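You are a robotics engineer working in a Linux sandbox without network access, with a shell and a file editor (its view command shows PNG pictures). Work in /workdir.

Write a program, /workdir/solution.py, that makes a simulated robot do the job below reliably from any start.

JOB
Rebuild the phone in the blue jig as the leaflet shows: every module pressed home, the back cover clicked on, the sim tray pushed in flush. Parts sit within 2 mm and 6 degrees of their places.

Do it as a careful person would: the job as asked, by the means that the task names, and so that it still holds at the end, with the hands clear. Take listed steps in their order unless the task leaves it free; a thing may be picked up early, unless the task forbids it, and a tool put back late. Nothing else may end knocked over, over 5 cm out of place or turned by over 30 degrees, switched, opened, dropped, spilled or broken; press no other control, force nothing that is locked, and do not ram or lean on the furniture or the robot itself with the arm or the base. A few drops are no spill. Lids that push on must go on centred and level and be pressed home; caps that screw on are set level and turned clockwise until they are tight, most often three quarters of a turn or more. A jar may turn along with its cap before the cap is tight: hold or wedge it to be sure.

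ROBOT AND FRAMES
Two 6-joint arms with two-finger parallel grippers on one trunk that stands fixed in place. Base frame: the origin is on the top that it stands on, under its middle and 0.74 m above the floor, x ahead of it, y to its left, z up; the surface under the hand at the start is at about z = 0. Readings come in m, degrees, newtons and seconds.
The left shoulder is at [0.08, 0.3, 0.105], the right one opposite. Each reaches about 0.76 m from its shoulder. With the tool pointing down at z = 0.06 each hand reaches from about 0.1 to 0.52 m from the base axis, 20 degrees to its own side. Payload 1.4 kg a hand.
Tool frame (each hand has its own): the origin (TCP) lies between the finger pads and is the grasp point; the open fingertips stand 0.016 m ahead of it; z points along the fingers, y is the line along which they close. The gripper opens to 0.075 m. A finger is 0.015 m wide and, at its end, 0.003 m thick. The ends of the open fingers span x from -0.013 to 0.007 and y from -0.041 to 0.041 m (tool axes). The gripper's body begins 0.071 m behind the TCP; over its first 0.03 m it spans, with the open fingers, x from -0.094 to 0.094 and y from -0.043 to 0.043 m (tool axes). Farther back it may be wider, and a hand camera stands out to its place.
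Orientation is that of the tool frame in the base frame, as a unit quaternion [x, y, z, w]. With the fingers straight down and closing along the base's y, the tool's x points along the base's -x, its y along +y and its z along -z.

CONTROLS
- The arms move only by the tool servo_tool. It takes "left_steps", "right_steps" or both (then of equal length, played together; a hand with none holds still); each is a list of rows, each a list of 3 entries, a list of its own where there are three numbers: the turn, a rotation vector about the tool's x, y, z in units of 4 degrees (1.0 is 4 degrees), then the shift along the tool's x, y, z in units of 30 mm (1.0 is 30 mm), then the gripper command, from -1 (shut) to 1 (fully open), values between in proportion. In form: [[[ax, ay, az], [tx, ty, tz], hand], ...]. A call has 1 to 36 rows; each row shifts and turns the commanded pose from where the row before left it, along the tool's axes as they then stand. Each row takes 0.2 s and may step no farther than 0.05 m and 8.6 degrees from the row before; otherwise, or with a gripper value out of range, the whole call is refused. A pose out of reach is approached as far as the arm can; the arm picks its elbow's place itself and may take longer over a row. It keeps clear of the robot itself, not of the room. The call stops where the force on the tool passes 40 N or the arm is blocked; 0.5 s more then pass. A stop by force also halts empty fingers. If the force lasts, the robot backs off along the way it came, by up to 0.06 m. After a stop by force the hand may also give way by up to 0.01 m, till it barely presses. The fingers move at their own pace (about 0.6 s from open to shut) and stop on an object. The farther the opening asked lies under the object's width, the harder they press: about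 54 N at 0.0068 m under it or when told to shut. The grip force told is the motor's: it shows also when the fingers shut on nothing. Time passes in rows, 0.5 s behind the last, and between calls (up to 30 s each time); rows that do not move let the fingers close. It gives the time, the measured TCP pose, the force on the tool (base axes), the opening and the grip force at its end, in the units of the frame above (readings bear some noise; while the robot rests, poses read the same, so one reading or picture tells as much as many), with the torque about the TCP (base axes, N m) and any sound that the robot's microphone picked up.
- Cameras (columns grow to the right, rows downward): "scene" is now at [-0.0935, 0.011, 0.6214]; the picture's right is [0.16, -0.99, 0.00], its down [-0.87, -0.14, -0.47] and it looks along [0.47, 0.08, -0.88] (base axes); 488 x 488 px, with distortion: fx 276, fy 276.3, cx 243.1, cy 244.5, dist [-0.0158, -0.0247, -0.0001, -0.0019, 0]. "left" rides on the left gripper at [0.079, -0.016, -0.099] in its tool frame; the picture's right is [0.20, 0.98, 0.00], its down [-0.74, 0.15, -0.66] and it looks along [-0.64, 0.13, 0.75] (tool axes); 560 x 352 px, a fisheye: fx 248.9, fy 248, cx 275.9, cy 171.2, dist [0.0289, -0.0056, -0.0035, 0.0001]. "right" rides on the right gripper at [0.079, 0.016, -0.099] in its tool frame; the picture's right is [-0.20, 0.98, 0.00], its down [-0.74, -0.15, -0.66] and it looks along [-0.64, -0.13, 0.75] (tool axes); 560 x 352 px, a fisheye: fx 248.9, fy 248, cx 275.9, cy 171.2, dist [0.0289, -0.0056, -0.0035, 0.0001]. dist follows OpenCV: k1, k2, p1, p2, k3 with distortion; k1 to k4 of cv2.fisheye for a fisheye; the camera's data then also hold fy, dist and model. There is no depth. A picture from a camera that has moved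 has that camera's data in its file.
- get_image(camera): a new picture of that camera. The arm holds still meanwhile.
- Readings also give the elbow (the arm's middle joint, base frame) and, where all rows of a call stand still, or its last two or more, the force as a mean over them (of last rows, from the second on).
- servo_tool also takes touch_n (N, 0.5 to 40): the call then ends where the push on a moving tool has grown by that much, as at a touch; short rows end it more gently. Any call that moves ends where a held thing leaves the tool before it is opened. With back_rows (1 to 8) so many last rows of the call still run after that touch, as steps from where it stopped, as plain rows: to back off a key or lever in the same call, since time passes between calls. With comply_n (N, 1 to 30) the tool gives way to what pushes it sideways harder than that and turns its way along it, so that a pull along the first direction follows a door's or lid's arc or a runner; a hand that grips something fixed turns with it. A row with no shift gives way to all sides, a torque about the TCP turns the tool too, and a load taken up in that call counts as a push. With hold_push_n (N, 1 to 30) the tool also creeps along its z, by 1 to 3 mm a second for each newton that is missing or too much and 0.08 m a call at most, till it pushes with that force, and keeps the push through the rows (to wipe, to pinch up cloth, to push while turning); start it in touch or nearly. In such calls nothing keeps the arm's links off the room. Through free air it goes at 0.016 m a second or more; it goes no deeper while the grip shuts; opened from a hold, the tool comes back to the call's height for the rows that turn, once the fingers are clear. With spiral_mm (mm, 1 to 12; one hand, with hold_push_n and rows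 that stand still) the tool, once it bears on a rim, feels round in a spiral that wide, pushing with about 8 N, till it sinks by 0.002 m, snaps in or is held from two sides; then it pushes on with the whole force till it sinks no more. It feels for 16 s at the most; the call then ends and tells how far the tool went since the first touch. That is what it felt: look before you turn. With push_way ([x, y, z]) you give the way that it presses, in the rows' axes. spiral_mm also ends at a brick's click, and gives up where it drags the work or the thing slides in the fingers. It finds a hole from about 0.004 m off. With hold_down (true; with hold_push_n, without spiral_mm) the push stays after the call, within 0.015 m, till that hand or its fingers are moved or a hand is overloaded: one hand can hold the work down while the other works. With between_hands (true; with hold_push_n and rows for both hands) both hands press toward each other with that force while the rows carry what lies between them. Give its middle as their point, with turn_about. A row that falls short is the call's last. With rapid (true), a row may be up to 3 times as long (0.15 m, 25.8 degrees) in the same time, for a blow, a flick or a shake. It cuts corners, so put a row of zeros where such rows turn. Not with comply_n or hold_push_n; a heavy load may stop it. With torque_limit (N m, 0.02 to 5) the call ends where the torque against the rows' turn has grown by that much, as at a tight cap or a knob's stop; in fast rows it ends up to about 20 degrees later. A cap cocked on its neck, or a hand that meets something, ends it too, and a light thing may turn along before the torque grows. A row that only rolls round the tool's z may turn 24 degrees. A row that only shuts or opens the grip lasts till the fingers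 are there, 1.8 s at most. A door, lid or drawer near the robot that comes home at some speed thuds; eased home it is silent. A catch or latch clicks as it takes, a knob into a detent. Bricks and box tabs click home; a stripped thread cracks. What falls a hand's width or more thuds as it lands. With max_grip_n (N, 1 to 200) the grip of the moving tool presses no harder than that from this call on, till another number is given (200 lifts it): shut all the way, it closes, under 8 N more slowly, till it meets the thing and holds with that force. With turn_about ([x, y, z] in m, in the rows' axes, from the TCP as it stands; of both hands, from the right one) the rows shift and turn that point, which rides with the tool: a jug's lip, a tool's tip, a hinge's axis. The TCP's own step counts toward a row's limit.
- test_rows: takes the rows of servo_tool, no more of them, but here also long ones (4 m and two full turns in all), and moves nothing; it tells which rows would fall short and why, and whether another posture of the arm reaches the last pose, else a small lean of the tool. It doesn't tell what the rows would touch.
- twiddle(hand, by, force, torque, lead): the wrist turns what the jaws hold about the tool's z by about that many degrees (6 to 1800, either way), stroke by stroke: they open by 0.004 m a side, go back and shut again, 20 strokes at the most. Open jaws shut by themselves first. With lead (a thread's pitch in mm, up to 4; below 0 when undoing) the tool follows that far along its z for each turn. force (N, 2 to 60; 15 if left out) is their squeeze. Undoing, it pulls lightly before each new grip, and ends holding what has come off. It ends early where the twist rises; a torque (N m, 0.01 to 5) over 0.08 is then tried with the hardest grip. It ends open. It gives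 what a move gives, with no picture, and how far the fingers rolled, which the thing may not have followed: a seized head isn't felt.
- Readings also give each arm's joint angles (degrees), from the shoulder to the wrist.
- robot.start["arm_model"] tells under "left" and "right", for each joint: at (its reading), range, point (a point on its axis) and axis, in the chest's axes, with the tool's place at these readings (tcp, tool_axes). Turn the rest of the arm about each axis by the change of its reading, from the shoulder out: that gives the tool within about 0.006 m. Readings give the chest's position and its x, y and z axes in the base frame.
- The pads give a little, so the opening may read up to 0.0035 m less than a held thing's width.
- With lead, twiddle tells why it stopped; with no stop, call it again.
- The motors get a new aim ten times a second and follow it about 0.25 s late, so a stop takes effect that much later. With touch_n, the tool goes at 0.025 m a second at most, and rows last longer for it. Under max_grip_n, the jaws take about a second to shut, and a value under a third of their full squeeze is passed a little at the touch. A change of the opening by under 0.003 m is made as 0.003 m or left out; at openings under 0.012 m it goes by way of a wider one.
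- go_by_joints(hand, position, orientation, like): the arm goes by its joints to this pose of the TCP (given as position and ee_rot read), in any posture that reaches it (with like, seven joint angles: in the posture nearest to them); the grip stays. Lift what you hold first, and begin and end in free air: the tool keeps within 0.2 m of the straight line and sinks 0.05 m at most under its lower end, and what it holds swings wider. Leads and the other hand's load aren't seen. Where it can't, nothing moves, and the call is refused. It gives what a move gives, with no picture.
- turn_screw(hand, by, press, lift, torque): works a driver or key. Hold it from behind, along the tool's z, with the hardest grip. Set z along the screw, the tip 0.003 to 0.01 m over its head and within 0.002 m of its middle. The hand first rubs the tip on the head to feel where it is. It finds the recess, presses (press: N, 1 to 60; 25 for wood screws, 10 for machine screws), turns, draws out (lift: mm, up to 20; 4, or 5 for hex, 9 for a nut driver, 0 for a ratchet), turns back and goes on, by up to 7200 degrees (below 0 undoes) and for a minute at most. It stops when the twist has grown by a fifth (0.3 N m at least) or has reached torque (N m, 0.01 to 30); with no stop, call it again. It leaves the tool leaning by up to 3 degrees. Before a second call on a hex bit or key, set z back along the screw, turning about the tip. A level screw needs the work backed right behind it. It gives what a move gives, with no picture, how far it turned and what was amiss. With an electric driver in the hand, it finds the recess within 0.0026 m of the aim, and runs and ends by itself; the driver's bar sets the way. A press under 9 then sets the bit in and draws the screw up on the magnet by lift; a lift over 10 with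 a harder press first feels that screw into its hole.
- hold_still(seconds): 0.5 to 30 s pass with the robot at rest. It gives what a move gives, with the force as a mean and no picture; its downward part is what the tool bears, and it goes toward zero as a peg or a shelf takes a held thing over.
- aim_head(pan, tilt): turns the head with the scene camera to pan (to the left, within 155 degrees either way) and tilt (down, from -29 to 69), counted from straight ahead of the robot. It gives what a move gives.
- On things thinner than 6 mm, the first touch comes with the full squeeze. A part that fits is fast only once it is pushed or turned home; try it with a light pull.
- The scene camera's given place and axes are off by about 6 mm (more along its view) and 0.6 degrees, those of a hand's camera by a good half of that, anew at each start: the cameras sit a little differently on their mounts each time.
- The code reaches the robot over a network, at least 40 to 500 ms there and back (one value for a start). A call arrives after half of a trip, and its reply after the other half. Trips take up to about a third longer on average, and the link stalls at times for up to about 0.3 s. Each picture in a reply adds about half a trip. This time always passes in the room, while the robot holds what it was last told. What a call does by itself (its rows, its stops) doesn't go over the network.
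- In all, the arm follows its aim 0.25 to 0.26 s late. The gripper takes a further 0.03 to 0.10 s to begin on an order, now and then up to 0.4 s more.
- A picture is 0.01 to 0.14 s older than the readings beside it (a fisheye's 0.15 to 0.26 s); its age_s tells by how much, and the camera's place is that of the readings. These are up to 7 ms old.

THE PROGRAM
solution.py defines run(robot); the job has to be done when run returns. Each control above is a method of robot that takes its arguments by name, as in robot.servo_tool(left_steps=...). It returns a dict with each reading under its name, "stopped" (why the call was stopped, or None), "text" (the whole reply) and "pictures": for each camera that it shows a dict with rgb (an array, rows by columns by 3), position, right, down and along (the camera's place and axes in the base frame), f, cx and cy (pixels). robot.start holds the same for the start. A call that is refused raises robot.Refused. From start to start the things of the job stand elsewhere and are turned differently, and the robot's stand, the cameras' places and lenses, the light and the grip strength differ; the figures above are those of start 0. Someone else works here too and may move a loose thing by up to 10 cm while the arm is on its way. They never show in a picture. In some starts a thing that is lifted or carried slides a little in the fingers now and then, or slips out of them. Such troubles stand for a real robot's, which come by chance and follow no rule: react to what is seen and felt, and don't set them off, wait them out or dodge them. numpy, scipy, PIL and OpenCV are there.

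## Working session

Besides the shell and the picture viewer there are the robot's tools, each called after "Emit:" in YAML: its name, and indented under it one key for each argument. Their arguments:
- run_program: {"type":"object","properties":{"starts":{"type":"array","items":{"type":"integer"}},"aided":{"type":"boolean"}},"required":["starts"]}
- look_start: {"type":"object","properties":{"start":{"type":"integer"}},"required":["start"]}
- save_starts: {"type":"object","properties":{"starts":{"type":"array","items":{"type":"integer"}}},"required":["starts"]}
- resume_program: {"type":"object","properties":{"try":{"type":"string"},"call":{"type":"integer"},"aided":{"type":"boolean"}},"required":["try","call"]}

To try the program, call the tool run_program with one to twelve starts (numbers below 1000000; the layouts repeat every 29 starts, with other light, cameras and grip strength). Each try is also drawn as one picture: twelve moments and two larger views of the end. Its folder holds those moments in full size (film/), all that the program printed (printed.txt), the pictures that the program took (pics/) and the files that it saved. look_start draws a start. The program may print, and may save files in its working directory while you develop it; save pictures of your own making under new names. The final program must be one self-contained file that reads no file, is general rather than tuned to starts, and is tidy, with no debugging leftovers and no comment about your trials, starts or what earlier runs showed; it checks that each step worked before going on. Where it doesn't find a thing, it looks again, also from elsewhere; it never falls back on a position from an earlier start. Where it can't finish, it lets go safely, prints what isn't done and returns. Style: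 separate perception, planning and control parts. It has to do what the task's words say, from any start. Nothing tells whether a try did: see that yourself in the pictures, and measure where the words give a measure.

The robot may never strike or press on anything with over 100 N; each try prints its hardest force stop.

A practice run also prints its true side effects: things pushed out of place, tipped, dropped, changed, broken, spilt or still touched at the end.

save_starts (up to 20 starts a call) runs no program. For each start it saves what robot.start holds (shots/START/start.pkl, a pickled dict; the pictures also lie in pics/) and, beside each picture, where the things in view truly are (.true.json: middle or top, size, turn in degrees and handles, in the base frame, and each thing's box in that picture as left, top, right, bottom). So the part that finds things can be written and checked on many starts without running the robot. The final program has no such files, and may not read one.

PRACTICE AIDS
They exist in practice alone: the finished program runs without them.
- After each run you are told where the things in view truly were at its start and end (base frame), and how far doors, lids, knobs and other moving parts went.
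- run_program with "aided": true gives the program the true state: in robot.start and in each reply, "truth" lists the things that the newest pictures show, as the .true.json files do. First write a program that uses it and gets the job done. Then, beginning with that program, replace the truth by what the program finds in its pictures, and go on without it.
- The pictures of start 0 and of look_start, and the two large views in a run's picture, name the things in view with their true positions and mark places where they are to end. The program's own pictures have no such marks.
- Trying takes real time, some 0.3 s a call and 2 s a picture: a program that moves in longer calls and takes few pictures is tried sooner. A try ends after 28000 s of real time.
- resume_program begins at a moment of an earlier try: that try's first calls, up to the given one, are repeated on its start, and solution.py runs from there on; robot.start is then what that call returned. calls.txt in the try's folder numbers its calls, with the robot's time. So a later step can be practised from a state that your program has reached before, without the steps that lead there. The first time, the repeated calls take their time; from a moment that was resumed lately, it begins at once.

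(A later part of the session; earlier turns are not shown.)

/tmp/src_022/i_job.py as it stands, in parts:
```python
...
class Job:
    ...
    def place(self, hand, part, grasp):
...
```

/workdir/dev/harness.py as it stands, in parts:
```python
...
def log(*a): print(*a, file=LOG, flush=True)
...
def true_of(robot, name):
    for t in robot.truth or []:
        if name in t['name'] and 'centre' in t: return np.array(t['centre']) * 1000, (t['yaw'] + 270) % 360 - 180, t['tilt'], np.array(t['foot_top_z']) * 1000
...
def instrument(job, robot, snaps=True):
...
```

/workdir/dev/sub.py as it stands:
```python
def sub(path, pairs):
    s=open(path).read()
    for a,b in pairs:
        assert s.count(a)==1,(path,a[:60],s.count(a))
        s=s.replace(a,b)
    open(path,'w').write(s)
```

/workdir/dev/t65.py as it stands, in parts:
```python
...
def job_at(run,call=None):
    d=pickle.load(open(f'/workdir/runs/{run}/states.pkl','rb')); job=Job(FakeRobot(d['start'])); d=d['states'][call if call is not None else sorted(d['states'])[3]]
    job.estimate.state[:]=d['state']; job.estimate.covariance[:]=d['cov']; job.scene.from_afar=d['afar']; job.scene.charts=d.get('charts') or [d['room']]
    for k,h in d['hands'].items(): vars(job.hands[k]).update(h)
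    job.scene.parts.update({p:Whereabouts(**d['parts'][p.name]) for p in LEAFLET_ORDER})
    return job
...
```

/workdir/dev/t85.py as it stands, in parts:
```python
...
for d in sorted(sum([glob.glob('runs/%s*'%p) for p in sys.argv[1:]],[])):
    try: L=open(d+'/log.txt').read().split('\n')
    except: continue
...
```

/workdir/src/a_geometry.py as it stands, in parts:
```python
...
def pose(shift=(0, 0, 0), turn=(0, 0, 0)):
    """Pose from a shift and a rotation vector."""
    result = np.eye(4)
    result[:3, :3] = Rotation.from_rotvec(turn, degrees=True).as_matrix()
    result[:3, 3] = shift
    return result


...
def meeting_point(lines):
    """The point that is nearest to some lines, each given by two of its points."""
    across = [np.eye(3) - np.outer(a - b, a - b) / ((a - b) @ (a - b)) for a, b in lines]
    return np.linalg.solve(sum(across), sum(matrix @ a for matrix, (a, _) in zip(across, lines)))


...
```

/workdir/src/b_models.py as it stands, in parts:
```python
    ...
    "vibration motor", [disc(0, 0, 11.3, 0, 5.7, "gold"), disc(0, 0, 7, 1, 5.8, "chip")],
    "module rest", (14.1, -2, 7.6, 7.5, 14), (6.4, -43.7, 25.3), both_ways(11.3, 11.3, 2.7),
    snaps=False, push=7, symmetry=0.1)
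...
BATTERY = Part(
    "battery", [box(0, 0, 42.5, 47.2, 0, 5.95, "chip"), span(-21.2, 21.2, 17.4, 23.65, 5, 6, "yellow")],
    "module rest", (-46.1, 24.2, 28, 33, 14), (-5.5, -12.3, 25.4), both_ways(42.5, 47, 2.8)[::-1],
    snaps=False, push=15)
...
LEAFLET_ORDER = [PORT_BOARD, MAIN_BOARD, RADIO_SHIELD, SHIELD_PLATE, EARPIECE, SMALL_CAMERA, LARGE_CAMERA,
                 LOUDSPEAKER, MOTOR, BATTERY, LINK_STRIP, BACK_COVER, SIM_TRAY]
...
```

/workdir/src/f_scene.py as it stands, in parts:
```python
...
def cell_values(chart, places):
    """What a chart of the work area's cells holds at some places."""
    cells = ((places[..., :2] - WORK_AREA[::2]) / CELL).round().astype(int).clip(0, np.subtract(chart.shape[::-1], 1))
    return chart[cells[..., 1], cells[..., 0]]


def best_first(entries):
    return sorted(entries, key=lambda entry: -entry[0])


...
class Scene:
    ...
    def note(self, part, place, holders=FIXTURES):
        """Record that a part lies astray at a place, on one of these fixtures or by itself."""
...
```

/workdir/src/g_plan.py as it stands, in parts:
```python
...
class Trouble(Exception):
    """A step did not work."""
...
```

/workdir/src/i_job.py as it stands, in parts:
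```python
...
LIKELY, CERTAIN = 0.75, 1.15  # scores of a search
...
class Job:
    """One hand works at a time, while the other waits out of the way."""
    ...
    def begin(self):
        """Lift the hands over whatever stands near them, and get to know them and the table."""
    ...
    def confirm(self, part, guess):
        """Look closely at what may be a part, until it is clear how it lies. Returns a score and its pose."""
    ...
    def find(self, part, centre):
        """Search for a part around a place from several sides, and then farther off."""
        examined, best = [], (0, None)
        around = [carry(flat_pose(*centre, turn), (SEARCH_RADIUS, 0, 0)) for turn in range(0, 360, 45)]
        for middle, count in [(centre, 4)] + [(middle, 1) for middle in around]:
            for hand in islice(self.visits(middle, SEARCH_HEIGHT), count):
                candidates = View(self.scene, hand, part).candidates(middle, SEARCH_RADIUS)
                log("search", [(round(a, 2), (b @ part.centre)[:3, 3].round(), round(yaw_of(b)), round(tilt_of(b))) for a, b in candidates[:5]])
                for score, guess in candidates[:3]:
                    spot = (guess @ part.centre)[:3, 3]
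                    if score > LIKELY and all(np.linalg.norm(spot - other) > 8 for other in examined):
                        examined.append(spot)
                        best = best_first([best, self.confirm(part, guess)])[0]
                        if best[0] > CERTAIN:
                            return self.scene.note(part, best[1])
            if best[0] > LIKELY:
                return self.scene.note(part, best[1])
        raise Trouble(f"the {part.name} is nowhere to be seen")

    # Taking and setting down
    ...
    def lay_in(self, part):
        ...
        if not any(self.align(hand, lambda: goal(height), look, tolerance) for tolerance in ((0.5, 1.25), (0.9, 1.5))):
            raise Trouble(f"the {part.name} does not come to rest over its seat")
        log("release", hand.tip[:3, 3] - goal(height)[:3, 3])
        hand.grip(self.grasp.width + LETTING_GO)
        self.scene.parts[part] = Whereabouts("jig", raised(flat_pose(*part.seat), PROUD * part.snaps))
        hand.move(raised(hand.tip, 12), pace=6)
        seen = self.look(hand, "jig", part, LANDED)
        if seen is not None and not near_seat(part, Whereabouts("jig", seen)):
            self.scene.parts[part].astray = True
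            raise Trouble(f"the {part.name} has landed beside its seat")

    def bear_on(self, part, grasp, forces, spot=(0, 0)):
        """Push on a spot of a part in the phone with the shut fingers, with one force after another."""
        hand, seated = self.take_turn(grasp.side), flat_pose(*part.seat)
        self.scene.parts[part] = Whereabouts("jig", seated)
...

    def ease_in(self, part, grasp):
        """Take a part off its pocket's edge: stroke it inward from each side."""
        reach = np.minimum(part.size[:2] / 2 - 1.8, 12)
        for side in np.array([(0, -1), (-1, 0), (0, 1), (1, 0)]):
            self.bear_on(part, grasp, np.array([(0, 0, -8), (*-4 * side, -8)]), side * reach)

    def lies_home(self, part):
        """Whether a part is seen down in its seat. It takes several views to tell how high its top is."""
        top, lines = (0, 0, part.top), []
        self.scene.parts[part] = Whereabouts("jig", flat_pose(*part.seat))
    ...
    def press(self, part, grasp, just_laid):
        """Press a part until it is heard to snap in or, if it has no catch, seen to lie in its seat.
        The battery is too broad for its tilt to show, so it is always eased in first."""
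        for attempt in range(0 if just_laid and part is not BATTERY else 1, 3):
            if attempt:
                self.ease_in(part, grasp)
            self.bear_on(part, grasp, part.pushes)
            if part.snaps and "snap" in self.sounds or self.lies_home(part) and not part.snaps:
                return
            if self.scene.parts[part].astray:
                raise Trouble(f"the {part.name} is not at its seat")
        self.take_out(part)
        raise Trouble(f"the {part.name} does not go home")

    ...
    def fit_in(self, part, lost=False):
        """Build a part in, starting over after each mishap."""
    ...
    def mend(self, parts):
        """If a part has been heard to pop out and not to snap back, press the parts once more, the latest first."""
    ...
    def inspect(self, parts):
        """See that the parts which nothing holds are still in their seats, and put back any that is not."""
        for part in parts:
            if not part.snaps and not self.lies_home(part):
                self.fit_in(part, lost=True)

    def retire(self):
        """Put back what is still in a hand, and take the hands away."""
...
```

```bash
cd /workdir && cat src/f_scene.py
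```

```text
# ----------------------------------------------------------------------------
# Perception: what lies where.
# ----------------------------------------------------------------------------

WORK_AREA = (40, 640, -450, 500)
CELL = 4
SEARCH_RADIUS = 130.0
STEEPNESS = 2.15

# How far a part may be off in a look: shift and turn in its own axes.
LYING = (1.5, 1.5, 0.02, 0.05, 0.05, 4)
LANDED = (1.5, 1.5, 0.5, 3, 3, 5)
ASTRAY = (3, 3, 1, 2, 2, 8)
TUMBLED = (3, 3, 1, 10, 10, 10)
SLIDING = (3, 0.3, 0.1, 0.3, 1, 1)
HELD = (2.5, 0.1, 0.5, 0.2, 3, 0.3)  # in the tip's axes


@dataclass
class Whereabouts:
    """A part's pose on its `holder`: a fixture, a hand, or, where it lies loose, itself.
    It is `astray` where it has come to lie by chance."""
    holder: str
    pose: np.ndarray
    astray: bool = False


@dataclass
class Sighting:
    """What a look showed: whether it found the fixture, and the part's pose on its holder if it found that."""
    fixture: bool
    part: np.ndarray = None


def square(centre, radius):
    return np.repeat(centre[:2], 2) + (-radius, radius, -radius, radius)


def cell_values(chart, places):
    """What a chart of the work area's cells holds at some places."""
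    cells = ((places[..., :2] - WORK_AREA[::2]) / CELL).round().astype(int).clip(0, np.subtract(chart.shape[::-1], 1))
    return chart[cells[..., 1], cells[..., 0]]


def best_first(entries):
    return sorted(entries, key=lambda entry: -entry[0])


def fingers_of(hand):
    """What a hand hides in the pictures of its own camera."""
    return Body(finger_solids(hand.opening, 0.3) + PALM, hand.mount, mask=True)


def least_turned(part, place, like):
    """Of the poses in which a part looks the same, the one most like another."""
    turn = yaw_of(inverse(place) @ like)
    return place @ flat_pose(0, 0, 0, turn - wrap(turn, part.symmetry))


def alike(part, place, other, shift, turn):
    """Whether two poses of a part differ by less than a shift and a turn."""
    apart = twist_of(inverse(other) @ least_turned(part, place, other))
    return np.linalg.norm(apart[:3]) < shift and np.linalg.norm(apart[3:]) < turn


def near_seat(part, where):
    """Whether a part lies so near its seat that pushing it is all that is left to do."""
    shift = (20, 3) if part is SIM_TRAY else 3
    return (where.holder == "jig" and (abs(where.pose[:2, 3] - part.seat[:2]) < shift).all()
            and where.pose[2, 3] > part.seat[2] - 3
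            and tilt_of(where.pose) < 20 and abs(wrap(yaw_of(where.pose), part.symmetry)) < 8)


def lie_of(part, place):
    """The way of lying that is nearest to a pose."""
    return min(part.lies, key=lambda lie: tilt_of(place @ inverse(lie)))


def come_to_rest(part, place, eye, relief):
    """One camera cannot tell near from far: slide a pose along the line of sight
    until the part bears on what is under it. Where it can lie level there, it does."""
    lie, middle = lie_of(part, place), (place @ part.centre)[:3, 3]
    level = flat_pose(*middle, yaw_of(place @ inverse(lie))) @ at_height(lie @ part.centre, 0) @ inverse(part.centre)
    ray = (middle - eye) / (eye[2] - middle[2])
    for frame in (level, place):
        sink = 0.0
        for sinks in (np.arange(-20, 20.0), np.linspace(0, 1, 6)):
            points = carry(frame, part.skin) + (sink + sinks[:, None, None]) * ray
            gaps = points[..., 2] - relief(points.reshape(-1, 3)).reshape(len(sinks), -1)
            free = gaps.min(1) > 0
            touches = np.flatnonzero(free[:-1] & ~free[1:])
            if len(touches) == 0:
                return place
            touch = touches[abs(sinks[touches]).argmin()]
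            sink += sinks[touch]
        bearing = carry(lie, part.skin[gaps[touch] < 0.5])[:, :2]
        steady = 0.25 * carry(lie, part.skin)[:, :2].max(0).clip(0, 8)
        if frame is place or len(bearing) and (bearing.min(0) < -steady).all() and (bearing.max(0) > steady).all():
            return pose(sink * ray) @ frame


class Scene:
    """The fixtures and the parts as the cameras have shown them."""

    GOOD_MATCH = 0.53
    AS_EXPECTED = 0.73  # a part that gleams, or is as dark as its pocket, shows by its outline more than by its colours

    def __init__(self, robot, estimate):
        self.robot, self.estimate = robot, estimate
        self.lens = Lens(robot.start["pictures"]["scene"])
        self.parts = {part: Whereabouts(part.rest, flat_pose(*part.post[:2], POST_TOP)) if part.rest else
                      Whereabouts(part.name, np.eye(4)) for part in LEAFLET_ORDER}
        self.head_turn = 0
        self.from_afar = {}
        self.charts = []

    def solids_of(self, fixture, without=None):
        return FIXTURES.get(fixture, []) + [solid for part, where in self.parts.items()
                                            if where.holder == fixture and part is not without
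                                            for solid in moved(part.solids, where.pose)]

    def place_of(self, part):
        return self.estimate.place(self.parts[part].holder) @ self.parts[part].pose

    def standing(self, part):
        """Names of the fixtures and of the parts that lie by themselves, one part aside."""
        loose = [other.name for other, where in self.parts.items() if where.holder == other.name != part.name]
        return [*FIXTURES, *loose]

    def surroundings(self, part):
        """Solids and place of everything that is known to be on the table, a part aside."""
        return [(self.solids_of(name, part), self.estimate.place(name)) for name in self.standing(part)]

    def relief(self, part):
        """A function that tells how high a part's surroundings are under some points."""
        groups = self.surroundings(part)
        return lambda points: np.max([surface(solids, carry(inverse(place), points)[:, :2])
                                      for solids, place in groups], 0)

    def note(self, part, place, holders=FIXTURES):
        """Record that a part lies astray at a place, on one of these fixtures or by itself."""
        place = least_turned(part, place, self.estimate.place("jig"))
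        for holder in holders:
            offset = (inverse(self.estimate.place(holder)) @ place)[:2, 3]
            if (abs(offset) < FIXTURES[holder][0].cage[-1, :2] + 10).all():
                break
        else:
            holder = part.name
            self.estimate.put(holder, place, 3.0)
            self.from_afar.pop(holder, None)
        self.parts[part] = Whereabouts(holder, inverse(self.estimate.place(holder)) @ place, True)

    def follow(self, part, seen, eye):
        """Take in a measured pose of a part on its holder. A part on its post is held to be
        exactly in place unless it is clearly not."""
        where = self.parts[part]
        if where.astray and where.holder in FIXTURES:
            holder = self.estimate.place(where.holder)
            seen = inverse(holder) @ come_to_rest(part, holder @ seen, eye, self.relief(part))
        if where.astray or not alike(part, seen, where.pose, 1.2, 7):
            where.pose = least_turned(part, seen, where.pose)

    def follow_slide(self, part, seen, eye):
        """Take in a held part's measured pose if it has clearly slid. Only the shift across the line of sight shows."""
        where = self.parts[part]
        ray = (where.pose[:3, 3] - eye) * (1, 0, 1)
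        log("drift", (seen - where.pose)[:3, 3], turn_of(seen @ inverse(where.pose)))
        seen = pose(ray * (ray @ (where.pose - seen)[:3, 3]) / (ray @ ray)) @ seen
        if not alike(part, seen, where.pose, 1.6, 8):
            log("ADOPT", (seen - where.pose)[:3, 3])
            where.pose = seen

    def overview(self, turn=0):
        """A picture from the scene camera, with the head turned so far from where it began."""
        if turn != self.head_turn:
            pan, tilt = self.robot.start["head pan, tilt"]
            self.robot.aim_head(pan=pan + turn, tilt=tilt)
            self.head_turn = turn
        return self.robot.get_image(camera="scene")["pictures"]["scene"]

    def bare_table(self, picture):
        """Which cells of the work area show nothing but the table in a picture of the scene camera."""
        seen, inside, _ = top_view(self.lens, np.float32(picture["rgb"]), camera_pose(picture), WORK_AREA, 0, CELL)
        hue = np.log(soften(seen, 0.8) + 20)
        hue -= hue.mean(-1, keepdims=True)
        return inside & (np.linalg.norm(hue - np.median(hue[inside], 0), axis=-1) < 0.13)

    def find_from_afar(self, picture, solids, before=None):
        """Where a large thing stands in a picture of the scene camera, if it shows: near where it
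        stood `before`, or anywhere. Unlike its likeness on the leaflet, it has bare table around it."""
        area = WORK_AREA if before is None else square(before[:3, 3], SEARCH_RADIUS)
        image, camera, bare = picture["rgb"].astype(np.float32), camera_pose(picture), self.bare_table(picture)
        height = np.median([solid.points[:, 2].mean() for solid in solids])
        around = np.pad(rounded(*np.ptp(solids[0].points, axis=0)[:2] + 36, 30, 8), ((0, 0), (0, 1)))
        found = []
        for x, y, yaw, score in propose_places(self.lens, image, camera, solids, area, min(height, 16), 3, 3):
            if score > 0.3 and cell_values(bare, carry(flat_pose(x, y, 0, yaw), around)).mean() > 0.25:
                body = Body(solids, inverse(camera) @ flat_pose(x, y, 0, yaw), (8, 8, 0.5, 0.1, 0.1, 5))
                align_body(self.lens, image, [body], body, 5, 1)
                fit_bodies(self.lens, image, [body], 5)
                log("afar", round(score, 2), round(body.match, 2), (camera @ body.pose)[:2, 3].round())
                unturned = before is not None and abs(wrap(yaw - yaw_of(before))) < 60
                if body.match > (0.45 if unturned else 0.7):
                    found.append((score + body.match + 0.1 * unturned, camera @ body.pose))
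        return max(found, key=lambda entry: entry[0])[1] if found else None

    def survey(self, picture, names):
        """Look for large things in a picture of the scene camera, and start anew with those
        that have moved since the last time. Returns the ones that do not show."""
        missing = []
        for name in names:
            before = self.from_afar.get(name)
            place = self.find_from_afar(picture, self.solids_of(name), before)
            if place is None:
                missing.append(name)
                continue
            if before is None or (abs(twist_of(inverse(before) @ place)) > (4, 4, 9, 9, 9, 2)).any():
                self.estimate.put(name, place)
            self.from_afar[name] = place
        return missing

    def covered(self, holders, margin):
        """Which cells of the work area lie within a margin of these fixtures or loose parts."""
        cells = np.stack(np.meshgrid(np.arange(*WORK_AREA[:2], CELL), np.arange(*WORK_AREA[2:], CELL)), -1)
        places = [(self.estimate.place(name), self.solids_of(name)[0].cage[-1, :2]) for name in holders]
        return np.any([(abs((cells - place[:2, 3]) @ place[:2, :2]) < half + margin).all(-1)
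                       for place, half in places], 0)

    def chart(self, picture):
        """Note how far each cell is from the unknown things on the table; inside them it counts below zero."""
        known = self.bare_table(picture) | self.covered(filter(self.solids_of, self.from_afar), 15)
        outside, inside = (cv2.distanceTransform(mask.astype(np.uint8), cv2.DIST_L2, 5) for mask in (known, ~known))
        self.charts.append((outside - inside) * CELL)

    def skyline(self, places):
        """How high the unknown things beyond the arms' feet may be, if they are as steep as the leaflet."""
        return STEEPNESS * (12 - cell_values(self.charts[0], places)) * (places[..., 0] > 300)

    def ceiling(self, part, places):
        """How high anything but a part may be near some places."""
        unknown = np.where(cell_values(self.charts[-1], places) > 6, 0, np.maximum(self.skyline(places), 40))
        tops = [cell_values(self.covered([name], 10), places) * max(solid.cage[-1, 2] for solid in self.solids_of(name))
                for name in self.standing(part)]
        return np.max([unknown, *tops], 0)

    def clearance(self, part, places):
        """How far table places are from everything but a part."""
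        free = (self.charts[-1] > 0) & ~self.covered(self.standing(part), 0)
        return cell_values(cv2.distanceTransform(np.pad(np.uint8(free), 1), cv2.DIST_L2, 5)[1:-1, 1:-1] * CELL, places)

    def calibrate(self, hand, image):
        """Find the open fingers in a picture of their own camera."""
        fingers = Body(finger_solids(hand.opening), hand.mount, (5, 5, 5, 0.3, 0.3, 0.3), (0, 0, -10))
        palm = Body(PALM, hand.mount, mask=True)
        for reach, scale in ((24, 2), (6, 1)):
            align_body(hand.lens, image, [fingers, palm], fingers, reach, scale)
            palm.pose = fingers.pose
        fit_bodies(hand.lens, image, [fingers, palm], 8)
        if fingers.match > 0.75:
            hand.mount = fingers.pose
        return fingers.match > 0.75

    def _orient(self, hand, image, fixture, part, expected=True):
        """Fit a fixture to a hand's picture, and learn from that where the hand is. A part on it
        or in the hand is drawn where it is `expected`. Returns the fixture, the fingers and that part."""
        place, where = self.estimate.place(fixture), self.parts.get(part)
        apart = part is not None and fixture != part.name
        doubt = self.estimate.doubt(hand.side, hand.angles, fixture)
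        shift, turn = max(2.0, 2 * doubt[:3].max()), max(1.0, 2 * doubt[3:].max())
        anchor = Body(self.solids_of(fixture, part if apart else None), inverse(hand.camera) @ place,
                      (shift,) * 3 + (turn,) * 3, (inverse(place) @ hand.tip)[:3, 3])
        bodies = [anchor, fingers_of(hand)]
        if apart and expected and where.holder == hand.side:
            bodies.append(Body(part.solids, hand.mount @ where.pose))
        for reach, scale in ((60, 3), (16, 2), (6, 1))[0 if shift > 9 else 1 if shift > 3 else 2:]:
            align_body(hand.lens, image, bodies, anchor, reach, scale)
        if apart and expected and where.holder == fixture:
            bodies.append(Body(part.solids, anchor.pose @ where.pose))
        fit_bodies(hand.lens, image, bodies, 5)
        if anchor.match > self.GOOD_MATCH:
            seen = inverse(anchor.pose) @ hand.mount
            axes = np.kron(np.eye(2), seen[:3, :3])
            noise = 9 * axes.T @ anchor.covariance @ axes + 0.04 ** 2 * np.eye(6)
            self.estimate.observe(hand.side, hand.angles, fixture, seen, noise)
        anchor.freedom = None
        self.last = image, bodies  # dev
        return bodies

    def look(self, hand, fixture, part=None, freedom=None):
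        """Take a picture with a hand's camera, learn from it where the hand is relative to
        a fixture, and measure a part that is on that fixture or in the hand."""
        image = hand.picture()
        bodies = self._orient(hand, image, fixture, part)
        sighting = Sighting(bodies[0].match > self.GOOD_MATCH)
        if len(bodies) > 2:
            where, subject = self.parts[part], bodies[2]
            holder = hand.mount if where.holder == hand.side else bodies[0].pose
            subject.pose, subject.freedom = holder @ where.pose, freedom
            if measure(hand.lens, image, bodies, subject) or subject.match + subject.evidence > self.AS_EXPECTED:
                sighting.part = inverse(holder) @ subject.pose
        elif sighting.fixture and part is not None:
            sighting.part = self.parts[part].pose
        return sighting

    def sticks_out(self, hand, part):
        """Whether a picture from above shows the tray sticking out of its slot, by a millimetre or more."""
        image = hand.picture()
        bodies = self._orient(hand, image, "jig", part, False)
        places = [flat_pose(*part.seat) @ pose((-out, 0, 0)) for out in np.arange(1.5, 24)]
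        trays = [Body(part.solids, bodies[0].pose @ place) for place in places]
        evidence = [weigh_evidence(hand.lens, image, bodies + [tray], tray) for tray in trays]
        log("protrusion", np.round(evidence, 2))
        out = max(evidence) > 0.28
        self.parts[part] = Whereabouts("jig", places[np.argmax(evidence)] if out else flat_pose(*part.seat))
        return out

    def known_bodies(self, hand, image, part):
        """Everything but a part, with the things that are well in view fitted to a hand's picture."""
        fitted = {}
        for name in self.standing(part):
            outline = carry(self.estimate.place(name), self.solids_of(name, part)[0].cage)
            if hand.lens.shows(carry(inverse(hand.camera), outline)) > 0.25:
                anchor = self._orient(hand, image, name, part, False)[0]
                if anchor.match > self.GOOD_MATCH:
                    fitted[name] = anchor
        return [fitted.get(name) or Body(self.solids_of(name, part), inverse(hand.camera) @ self.estimate.place(name))
                for name in self.standing(part)] + [fingers_of(hand)]


class View:
    """A picture of a hand's camera in which a lost part is looked for."""

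    def __init__(self, scene, hand, part):
        self.part, self.lens, self.image = part, hand.lens, hand.picture()
        self.known = scene.known_bodies(hand, self.image, part)
        self.camera, self.relief = hand.camera, scene.relief(part)
        self.backdrop = Backdrop(self.lens, self.image, self.known)

    def _guesses(self, area):
        """Poses that the part may have in an area, by its colours and by its outline."""
        part, camera, backdrop = self.part, self.camera, self.backdrop
        spots = backdrop.spots(camera, part, area, 4)
        by_colour = [guess for spot in spots for guess in backdrop.guesses(camera, part, spot)]
        yield from (place for _, place in best_first(by_colour)[:8])
        cell = np.clip(part.size.max() / 30, 0.8, 2.5)
        for lie, ground in product(part.lies[:2], (3, DECK)):
            solids, height = moved(part.solids, lie), ground + part.size[2]
            for x, y, yaw, _ in propose_places(self.lens, backdrop.strange, camera, solids, area, height, cell, 3):
                place = come_to_rest(part, flat_pose(x, y, ground, yaw) @ lie, camera[:3, 3], self.relief)
                if abs((place @ inverse(lie))[2, 3] - ground) < 16:
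                    yield place

    def rate(self, guess):
        """A score for the part's being near a pose, and the pose that fits best."""
        subject = Body(self.part.solids, inverse(self.camera) @ guess, TUMBLED)
        bodies = self.known + [subject]
        if measure(self.lens, self.image, bodies, subject):
            place = come_to_rest(self.part, self.camera @ subject.pose, self.camera[:3, 3], self.relief)
            if 0 < (place @ self.part.centre)[2, 3] < TRAVEL_HEIGHT:
                marks, spill = weigh_markings(self.lens, self.image, bodies), min(self.backdrop.spill(bodies), 1)
                self.notes = subject.match, subject.evidence, marks, spill, subject.pixels  # dev
                return subject.match + subject.evidence + 0.6 * marks - 0.5 * spill, place
        self.notes = None  # dev
        return 0.0, guess

    def candidates(self, centre, radius):
        """Scores and poses of the different things that look like the part around a place, best first."""
        found = []
        for score, place in best_first(map(self.rate, self._guesses(square(centre, radius)))):
            if score > 0.55 and not any(alike(self.part, place, other, 3, 20) for _, other in found):
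                found.append((score, place))
        return found


def verdicts(views, guesses):
    """Mean scores of some poses of a part over several views, each with the best view's own fit, best first."""
    ratings = [[view.rate(guess) for view in views] for guess in guesses]
    return best_first((np.mean([score for score, _ in row]), best_first(row)[0][1]) for row in ratings)
```

```bash
cd /workdir && cat dev/t65.py | head -40; cat dev/harness.py | head -150; cat dev/exp15.py
```

```text
from core import *
import pickle
class FakeRobot:
    Refused=RuntimeError
    def __init__(s,start): s.start=start
def job_at(run,call=None):
    d=pickle.load(open(f'/workdir/runs/{run}/states.pkl','rb')); job=Job(FakeRobot(d['start'])); d=d['states'][call if call is not None else sorted(d['states'])[3]]
    job.estimate.state[:]=d['state']; job.estimate.covariance[:]=d['cov']; job.scene.from_afar=d['afar']; job.scene.charts=d.get('charts') or [d['room']]
    for k,h in d['hands'].items(): vars(job.hands[k]).update(h)
    job.scene.parts.update({p:Whereabouts(**d['parts'][p.name]) for p in LEAFLET_ORDER})
    return job
if __name__=='__main__':
    rng=np.random.default_rng(0)
    for part in LEAFLET_ORDER:
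        job=job_at(sys.argv[1]); S=job.scene
        for lie in part.lies[1:3]:
            seat=job.seat(part)
            while True:
                xy=seat[:2,3]+rng.normal(0,70,2); place=flat_pose(*xy,0,rng.random()*360)@lie
                if S.relief(part)(carry(place,part.skin)).max()==0 and xy[0]>150: break
            S.note(part,place); t=time.time(); L=list(islice(turnovers(S,part,[],seat[:3,3]),3))
            for g,tip in L[:1]:
                P=place@g.pose; rel=tip@inverse(g.pose)
                print(part.name[:10].ljust(10),'%3.0f'%tilt_of(lie),xy.round(),g.side,'pitch %.0f'%-np.degrees(np.arcsin(P[2,0])),'z %.1f'%P[2,3],'spare %.1f'%g.spare,'| tip',tip[:3,3].round(),'pitch %.0f roll %.0f'%tuple(-np.degrees(np.arcsin(tip[2,:2]))),'tilt %.0f fall %.0f'%(tilt_of(rel),carry(rel,part.skin)[:,2].min()),'%.1fs'%(time.time()-t))
            if not L: print(part.name,tilt_of(lie),xy,'NONE')


import pickle, time, os
np.set_printoptions(suppress=True, linewidth=220, precision=2)
LOG = open('log.txt', 'w')
def log(*a): print(*a, file=LOG, flush=True)
JOB = []
RESUME = open('/workdir/dev/resume.txt').read().split() if os.path.exists('/workdir/dev/resume.txt') else []
class Spy:
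    def __init__(s, robot):
        s.r = robot; s.start = robot.start; s.Refused = robot.Refused; s.n = 0; s.pics = 0; s.rec = []; s.truth = robot.start.get('truth'); s.looks = {}; s.states = {}; s.saved = None
        if RESUME:
            d = pickle.load(open('/workdir/runs/%s/states.pkl' % RESUME[0], 'rb')); s.n = int(RESUME[1]); s.start = d['start']; s.saved = d['states'][s.n]; s.pics = s.saved['pics']
    def __getattr__(s, name):
        def call(**k):
            t = time.time(); r = getattr(s.r, name)(**k); s.n += 1
            if r.get('truth'): s.truth = r['truth']
            s.rec.append((name, k, {a: b for a, b in r.items()}))
            if name == 'get_image': s.pics += 1; log('   #%d picture %d %s' % (s.n, s.pics, k['camera'])); return r
            if name == 'test_rows': log('   #%d test' % s.n, r['text'][:150].replace('\n', ' ')); return r
            h = 'left' if 'left_steps' in k or k.get('hand') == 'left' else 'right'
            extra = [l[:110] for l in r['text'].split('\n') if not l.startswith(('clock', 'left_', 'right_', 'chest', 'head', 'left joints', 'right joints'))]
            log('   #%d %s %s rows %d %s t=%.1f F=%s op=%.1f gf=%s' % (s.n, name[:5], h, len(k.get(h + '_steps', [])), {a: b for a, b in k.items() if not a.endswith('_steps')} or '', r['clock'], r[h + '_force'], r[h + '_opening'] * 1000, r[h + '_grip_force']), 'NOTE %s' % extra if extra else '')
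            return r
        return call
    def save(s):
        pickle.dump(dict(start=s.start, rec=s.rec, looks=s.looks, first_pic=s.saved['pics'] if s.saved else 0), open('rec.pkl', 'wb'))
        pickle.dump(dict(start=s.start, states=s.states), open('states.pkl', 'wb'))
def snap(scene, hand, name, focus=None, k=3):
    image, bodies = scene.last
    w = window_of(hand.lens, [focus or bodies[0]], 25 if focus else 8)
    if min(p.stop - p.start for p in w) < 8: return
    s = Comparison(hand.lens, image, bodies, w)
    im = np.hstack([((a.clip(0, 255) / 255) ** 0.7 * 255)[::-1, ::-1, ::-1] for a in (s.seen, s.model)]).astype(np.uint8)
    cv2.imwrite(name + '.png', cv2.resize(im, None, fx=k, fy=k, interpolation=cv2.INTER_CUBIC))
def true_of(robot, name):
    for t in robot.truth or []:
        if name in t['name'] and 'centre' in t: return np.array(t['centre']) * 1000, (t['yaw'] + 270) % 360 - 180, t['tilt'], np.array(t['foot_top_z']) * 1000
real_run = run
def run(robot):
    robot = Spy(robot)
    try: main(robot)
    finally:
        if JOB: robot.states[robot.n] = state_of(JOB[0], robot); log('== @%d end' % robot.n)
        robot.save()
def state_of(job, robot):
    return pickle.loads(pickle.dumps(dict(pics=robot.pics, state=job.estimate.state, cov=job.estimate.covariance, busy=job.busy, grasp=job.grasp and vars(job.grasp), taken_from=job.taken_from, afar=job.scene.from_afar, charts=job.scene.charts, head=job.scene.head_turn,
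        hands={k: {a: b for a, b in vars(h).items() if a not in ('robot', 'estimate', 'chain', 'lens')} for k, h in job.hands.items()},
        parts={p.name: vars(w) for p, w in job.scene.parts.items()})))
def restore(job, robot):
    d = robot.saved
    if not d: return False
    n = len(d['state']); job.estimate.state[:n] = d['state']; job.estimate.covariance[:n, :n] = d['cov']; job.busy = (d['busy'] or [None])[0] if isinstance(d['busy'], list) else d['busy']
    if d.get('grasp'): job.grasp = Grasp(**d['grasp'])
    job.taken_from = d.get('taken_from'); job.scene.from_afar = d.get('afar', {}); job.scene.head_turn = d.get('head', 0); job.scene.charts = d.get('charts') or [d['room']]
    for k, h in d['hands'].items(): vars(job.hands[k]).update(h); job.hands[k].sounds = job.sounds
    job.scene.parts.update({p: Whereabouts(**d['parts'][p.name]) for p in LEAFLET_ORDER if p.name in d['parts']})
    return True
def instrument(job, robot, snaps=True):
    JOB.append(job); S = job.scene; E = job.estimate; old = S.look
    def look(hand, fixture, part=None, freedom=None, **k):
        t = time.time(); before = hand.tip; r = old(hand, fixture, part, freedom, **k)
        a = S.last[1][0]; b = S.last[1][2] if len(S.last[1]) > 2 else None
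        msg = 'L%d %s m%.2f s%.1f jump %s tip %s' % (robot.pics, fixture[:3], a.match, getattr(E, 'surprise', -1), (hand.tip - before)[:3, 3].round(1), (inverse(E.place(fixture)) @ hand.tip)[:3, 3].round(1))
        if b is not None and b.covariance is not None:
            ref = flat_pose(*part.seat) if fixture == 'jig' else flat_pose(*part.post[:2], POST_TOP) if part.post else np.eye(4)
            msg += ' | m%.2f e%.2f px%d rel %s' % (b.match, b.evidence, b.pixels, twist_of(inverse(a.pose @ ref) @ b.pose).round(1))
        tr = true_of(robot, part.name) if part is not None and robot.truth else None
        if tr: msg += ' TRUE %s %.0f tilt %s' % (tr[0], tr[1], tr[2])
        log(msg)
        robot.looks[robot.pics] = dict(side=hand.side, fixture=fixture, part=part and part.name, call=robot.n, anchor=a.pose, subject=None if b is None else b.pose, mount=hand.mount, opening=hand.opening, parts={p.name: dict(vars(w)) for p, w in S.parts.items()}, truth=robot.truth, angles=hand.angles, tip=hand.tip, place=E.place(fixture))
        if snaps and (b is not None or part is not None): snap(S, hand, 'L%03d' % robot.pics, b or a, 3 if b else 2)
        return r
    S.look = look
    note = S.note
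    def noted(part, place, *a):
        note(part, place, *a); log('NOTE', part.name, S.parts[part].holder, (place @ part.centre)[:3, 3].round(), round(yaw_of(place)), 'tilt', round(tilt_of(place)), 'TRUE', true_of(robot, part.name))
    S.note = noted
    for name in [n for n in vars(Job) if not n.startswith('_') and n not in ('seat', 'travel', 'align', 'take_turn', 'look', 'reachable', 'watch_load', 'watch_part', 'mend', 'build_in', 'visits', 'shift', 'stance', 'first_reachable') and callable(vars(Job)[n])]:
        def wrapped(*a, _f=getattr(job, name), _n=name, **k):
            robot.states[robot.n] = state_of(job, robot)
            log('== @%d' % robot.n, _n, *[getattr(x, 'name', None) or (x.side + ' yaw %.0f pitch %.0f' % (yaw_of(x.pose @ pose(turn=(0, 180, 0))), -np.degrees(np.arcsin(x.pose[2, 0]))) + ' cost %.1f' % x.cost if isinstance(x, Grasp) else '') for x in a], 'wall %.0f' % (time.time() - T0)); return _f(*a, **k)
        setattr(job, name, wrapped)
T0 = time.time()
def main(robot):
    # the whole job, with about half of the parts dropped once on their way
    job = Job(robot); instrument(job, robot); restored = restore(job, robot)
    rng = np.random.default_rng(int(abs(robot.start['left_position'][2]) * 1e5) + 1)
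    to_drop = set() if RESUME else {p for p in LEAFLET_ORDER if rng.random() < DROP_RATE or p.name in ALWAYS}
    first = LEAFLET_ORDER.index(next(p for p in LEAFLET_ORDER if p.name.startswith(RESUME[2].replace('_', ' ')))) if len(RESUME) > 2 else 0
    last = LEAFLET_ORDER.index(next(p for p in LEAFLET_ORDER if p.name.startswith(RESUME[3].replace('_', ' ')))) if len(RESUME) > 3 else 12
    travel = job.travel
    def faulty(hand, goal, opening=None):
        part = next((p for p in to_drop if job.scene.parts[p].holder == hand.side), None)
        if part is None: return travel(hand, goal, opening)
        to_drop.remove(part)
        hand.move(at_height(hand.tip, TRAVEL_HEIGHT), pace=10)
        if rng.random() < TUMBLE:
            spot = hand.tip; spot[:2, 3] += rng.random() * (goal[:2, 3] - spot[:2, 3]); spot = raised(spot, 30 + 70 * (part is BACK_COVER))
            for tip in [spot @ pose(turn=(0, a, 0)) for a in rng.permutation([-80, 80])]:
                if strain(job.scene, hand.side, [[tip]])[0] < np.inf and hand.can_reach(spot, tip):
                    hand.move(at_height(hand.tip, spot[2, 3]), spot, tip); hand.grip(job.grasp.width + 8); hand.move(spot)
                    log('DROP', part.name, 'tumbled', hand.tip[:3, 3]); raise Trouble('injected drop')
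        cmds = hand._lead(hand._path([at_height(goal, TRAVEL_HEIGHT - 5)], 30))[:33]; k = int(rng.integers(1, len(cmds) + 1))
        rows = hand._rows((cmds + cmds[-1:] * 2)[:k + 2])
        for row in rows[hand.side + '_steps'][k:]: row[2] = min(1, 2 * (job.grasp.width + 8) / 75 - 1)
        reply = robot.servo_tool(**rows); hand._read(reply, hand.angles[0]); hand.slack = np.zeros(6); hand.asked_opening = hand.opening
        log('DROP', part.name, k, len(cmds), hand.tip[:3, 3])
        raise Trouble('injected drop')
    job.travel = faulty
    restored or job.begin()
    for i, part in list(enumerate(LEAFLET_ORDER))[first:last + 1]:
        try:
            if len(RESUME) > 4 and i == first: job.recover(part)
            if part is BACK_COVER and (i > first or not RESUME): job.inspect(LEAFLET_ORDER[:i])
            job.fit_in(part)
            job.mend(LEAFLET_ORDER[:i + 1])
        except (Trouble, robot.Refused) as t:
            log('STOPPED', t); job.retire()
        log('RESULT', part.name, true_of(robot, part.name), true_of(robot, 'phone frame'))
    job.retire()
DROP_RATE = 0.4; ALWAYS = (); TUMBLE = 0.7
ATTEMPTS = 4
```

```bash
cd /workdir/dev && cat > t86.py <<'EOF'
from t65 import *
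import glob,re
out=[]
for d in sorted(glob.glob('/workdir/runs/0[34]*')):
    try: L=open(d+'/log.txt').read()
    except: continue
    N=re.findall(r'NOTE (.*?) \[(.*?)\] (-?\d+) tilt (\d+) TRUE \(array\(\[(.*?)\]\)',L)
    if not N: continue
    try: job=job_at(d.split('/')[-1])
    except Exception as e: continue
    lines=L.split('\n')
    for i,l in enumerate(lines):
        m=re.match(r'NOTE (.*?) \[(.*?)\] (-?\d+) tilt (\d+) TRUE \(array\(\[(.*?)\]\)',l)
        if not m or not lines[i-1].startswith(('confirm','search')): continue
        p=np.array([float(x) for x in m[2].split()]); t=np.array([float(x) for x in m[5].replace(',',' ').split()])
        v=cell_values(job.scene.charts[0],p); err=np.linalg.norm((p-t)[:2])
        out.append((err>15,v))
        if err>15 or v<10: print(d[14:],m[1][:28],p,'err %.0f'%err,'chart0 %.0f'%v)
print(len(out),sum(o[0] for o in out))
EOF
OMP_NUM_THREADS=1 python t86.py
```

```text
035_start48 shield plate jig [202.  81.   4.] err 17 chart0 164
035_start48 shield plate shield plate [418.  89.   2.] err 214 chart0 12
035_start48 shield plate shield plate [447.  41.   2.] err 250 chart0 -20
035_start48 large camera large camera [423. 176.   6.] err 1 chart0 -4
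035_start48 large camera large camera [420. 182.   4.] err 1 chart0 4
035_start48 sim tray sim tray [443. 176.   1.] err 1 chart0 -24
035_start48 sim tray sim tray [443. 176.   1.] err 1 chart0 -24
036_start96 port board module rest [ 379. -139.   16.] err 15 chart0 154
038_start96 battery battery [579. 133.  32.] err 277 chart0 -52
039_start132 shield plate board rest [194. 267.  16.] err 17 chart0 66
046_start243 radio shield radio shield [529. 168.   6.] err 141 chart0 8
110 7
```

```bash
cd /workdir && cp -r src dev/src_1530 && PYTHONPATH=dev python - <<'EOF'
from sub import sub
sub('src/b_models.py', [('"module rest", (14.1, -2, 7.6, 7.5, 14), (6.4, -43.7, 25.3)', '"module rest", (14.1, -2, 7.6, 7.5, 14), (6.7, -43.7, 25.3)')])
sub('src/f_scene.py', [('''    def ceiling(self, part, places):''', '''    def was_taken(self, place):
        """Whether some unknown thing has stood at a place, or right beside it, from the start."""
        return cell_values(self.charts[0], place[:3, 3]) < 14

    def ceiling(self, part, places):'''),
('''def lie_of(part, place):''', '''def is_home(offset):
    """Whether a part whose top is so far off its place lies down in its seat."""
    return abs(offset[:2]).max() < 1.6 and offset[2] < 0.55


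def lie_of(part, place):''')])
sub('src/i_job.py', [
('''        """Search for a part around a place from several sides, and then farther off."""
        examined, best = [], (0, None)
''', '''        """Search for a part around a place from several sides, and then farther off.
        What looks like it where something else has always stood counts for less."""
        examined, best = [], (0, None)
'''),
('''                        best = best_first([best, self.confirm(part, guess)])[0]
                        if best[0] > CERTAIN:
                            return self.scene.note(part, best[1])
            if best[0] > LIKELY:
                return self.scene.note(part, best[1])
        raise Trouble(f"the {part.name} is nowhere to be seen")
''', '''                        score, place = self.confirm(part, guess)
                        if score > LIKELY:
                            best = best_first([best, (score - 0.45 * self.scene.was_taken(place), place)])[0]
                        if best[0] > CERTAIN:
                            return self.scene.note(part, best[1])
            if best[0] > LIKELY:
                break
        if best[1] is None:
            raise Trouble(f"the {part.name} is nowhere to be seen")
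        self.scene.note(part, best[1])
'''),
('''    def ease_in(self, part, grasp):
        """Take a part off its pocket's edge: stroke it inward from each side."""
        reach = np.minimum(part.size[:2] / 2 - 1.8, 12)
        for side in np.array([(0, -1), (-1, 0), (0, 1), (1, 0)]):
            self.bear_on(part, grasp, np.array([(0, 0, -8), (*-4 * side, -8)]), side * reach)

    def lies_home(self, part):
        """Whether a part is seen down in its seat. It takes several views to tell how high its top is."""
''', '''    def ease_in(self, part, grasp, offset):
        """Take a part off its pocket's edge: stroke it inward from the sides to which it is off, or else from each."""
        reach, sides = np.minimum(part.size[:2] / 2 - 1.8, 12), np.array([(0, -1), (-1, 0), (0, 1), (1, 0)])
        off = sides @ offset[:2] > 0.6
        for side in sides[off] if off.any() else sides:
            forces = [(*-drag * side, -8) for drag in (0, 4, 6.5)[:2 + off.any()]]
            self.bear_on(part, grasp, np.array(forces), side * reach)

    def offset_of(self, part):
        """How far the top of a part in the phone is off its place. It takes several views to tell how high it is."""
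'''),
('''            self.scene.parts[part].astray = True
            return False
        off = meeting_point(lines) - part.seat - top
        log("HOME", part.name, len(lines), off, true_of(self.robot, part.name))
        return abs(off[:2]).max() < 1.6 and off[2] < 0.55
''', '''            self.scene.parts[part].astray = True
            raise Trouble(f"the {part.name} is not at its seat")
        log("HOME", part.name, len(lines), meeting_point(lines) - part.seat - top, true_of(self.robot, part.name))
        return meeting_point(lines) - part.seat - top
'''),
('''        for attempt in range(0 if just_laid and part is not BATTERY else 1, 3):
            if attempt:
                self.ease_in(part, grasp)
            self.bear_on(part, grasp, part.pushes)
            if part.snaps and "snap" in self.sounds or self.lies_home(part) and not part.snaps:
                return
            if self.scene.parts[part].astray:
                raise Trouble(f"the {part.name} is not at its seat")
''', '''        offset = np.zeros(3)
        for attempt in range(0 if just_laid and part is not BATTERY else 1, 4):
            if attempt:
                self.ease_in(part, grasp, offset)
            self.bear_on(part, grasp, part.pushes)
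            if part.snaps and "snap" in self.sounds:
                return
            offset = self.offset_of(part)
            if is_home(offset) and not part.snaps:
                return
'''),
('''            if not part.snaps and not self.lies_home(part):
                self.fit_in(part, lost=True)
''', '''            try:
                if part.snaps or is_home(self.offset_of(part)):
                    continue
            except self.mishaps as trouble:
                print(f"Trouble in checking the {part.name}: {trouble}")
            self.fit_in(part, lost=True)
''')])
EOF
cat > dev/exp24.py <<'EOF'
def main(robot):
    # the modules are let go off their seats
    job = Job(robot); instrument(job, robot, snaps=False); job.begin()
    rng = np.random.default_rng(int(abs(robot.start['left_position'][2]) * 1e5) + 1)
    lay_in, seat, todo = job.lay_in, job.seat, set(LEAFLET_ORDER[:11])
    def faulty(part):
        if part in todo:
            todo.remove(part); a = rng.random() * 2 * np.pi; d = rng.uniform(1.3, 2.0) * np.array([np.cos(a), np.sin(a), 0]); log('OFFSET', part.name, d)
            job.seat = lambda p: seat(p) @ pose(d)
        try: lay_in(part)
        finally: job.seat = seat
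    job.lay_in = faulty
    for i, part in list(enumerate(LEAFLET_ORDER))[:11]:
        try:
            job.fit_in(part)
            job.mend(LEAFLET_ORDER[:i + 1])
        except (Trouble, robot.Refused) as t:
            log('STOPPED', t); job.retire()
        log('RESULT', part.name, true_of(robot, part.name), true_of(robot, 'phone frame'))
    job.retire()
ATTEMPTS = 3
EOF
grep -n lies_home src/* dev/harness.py; ./build.sh exp24
```

```text
(no output)
```

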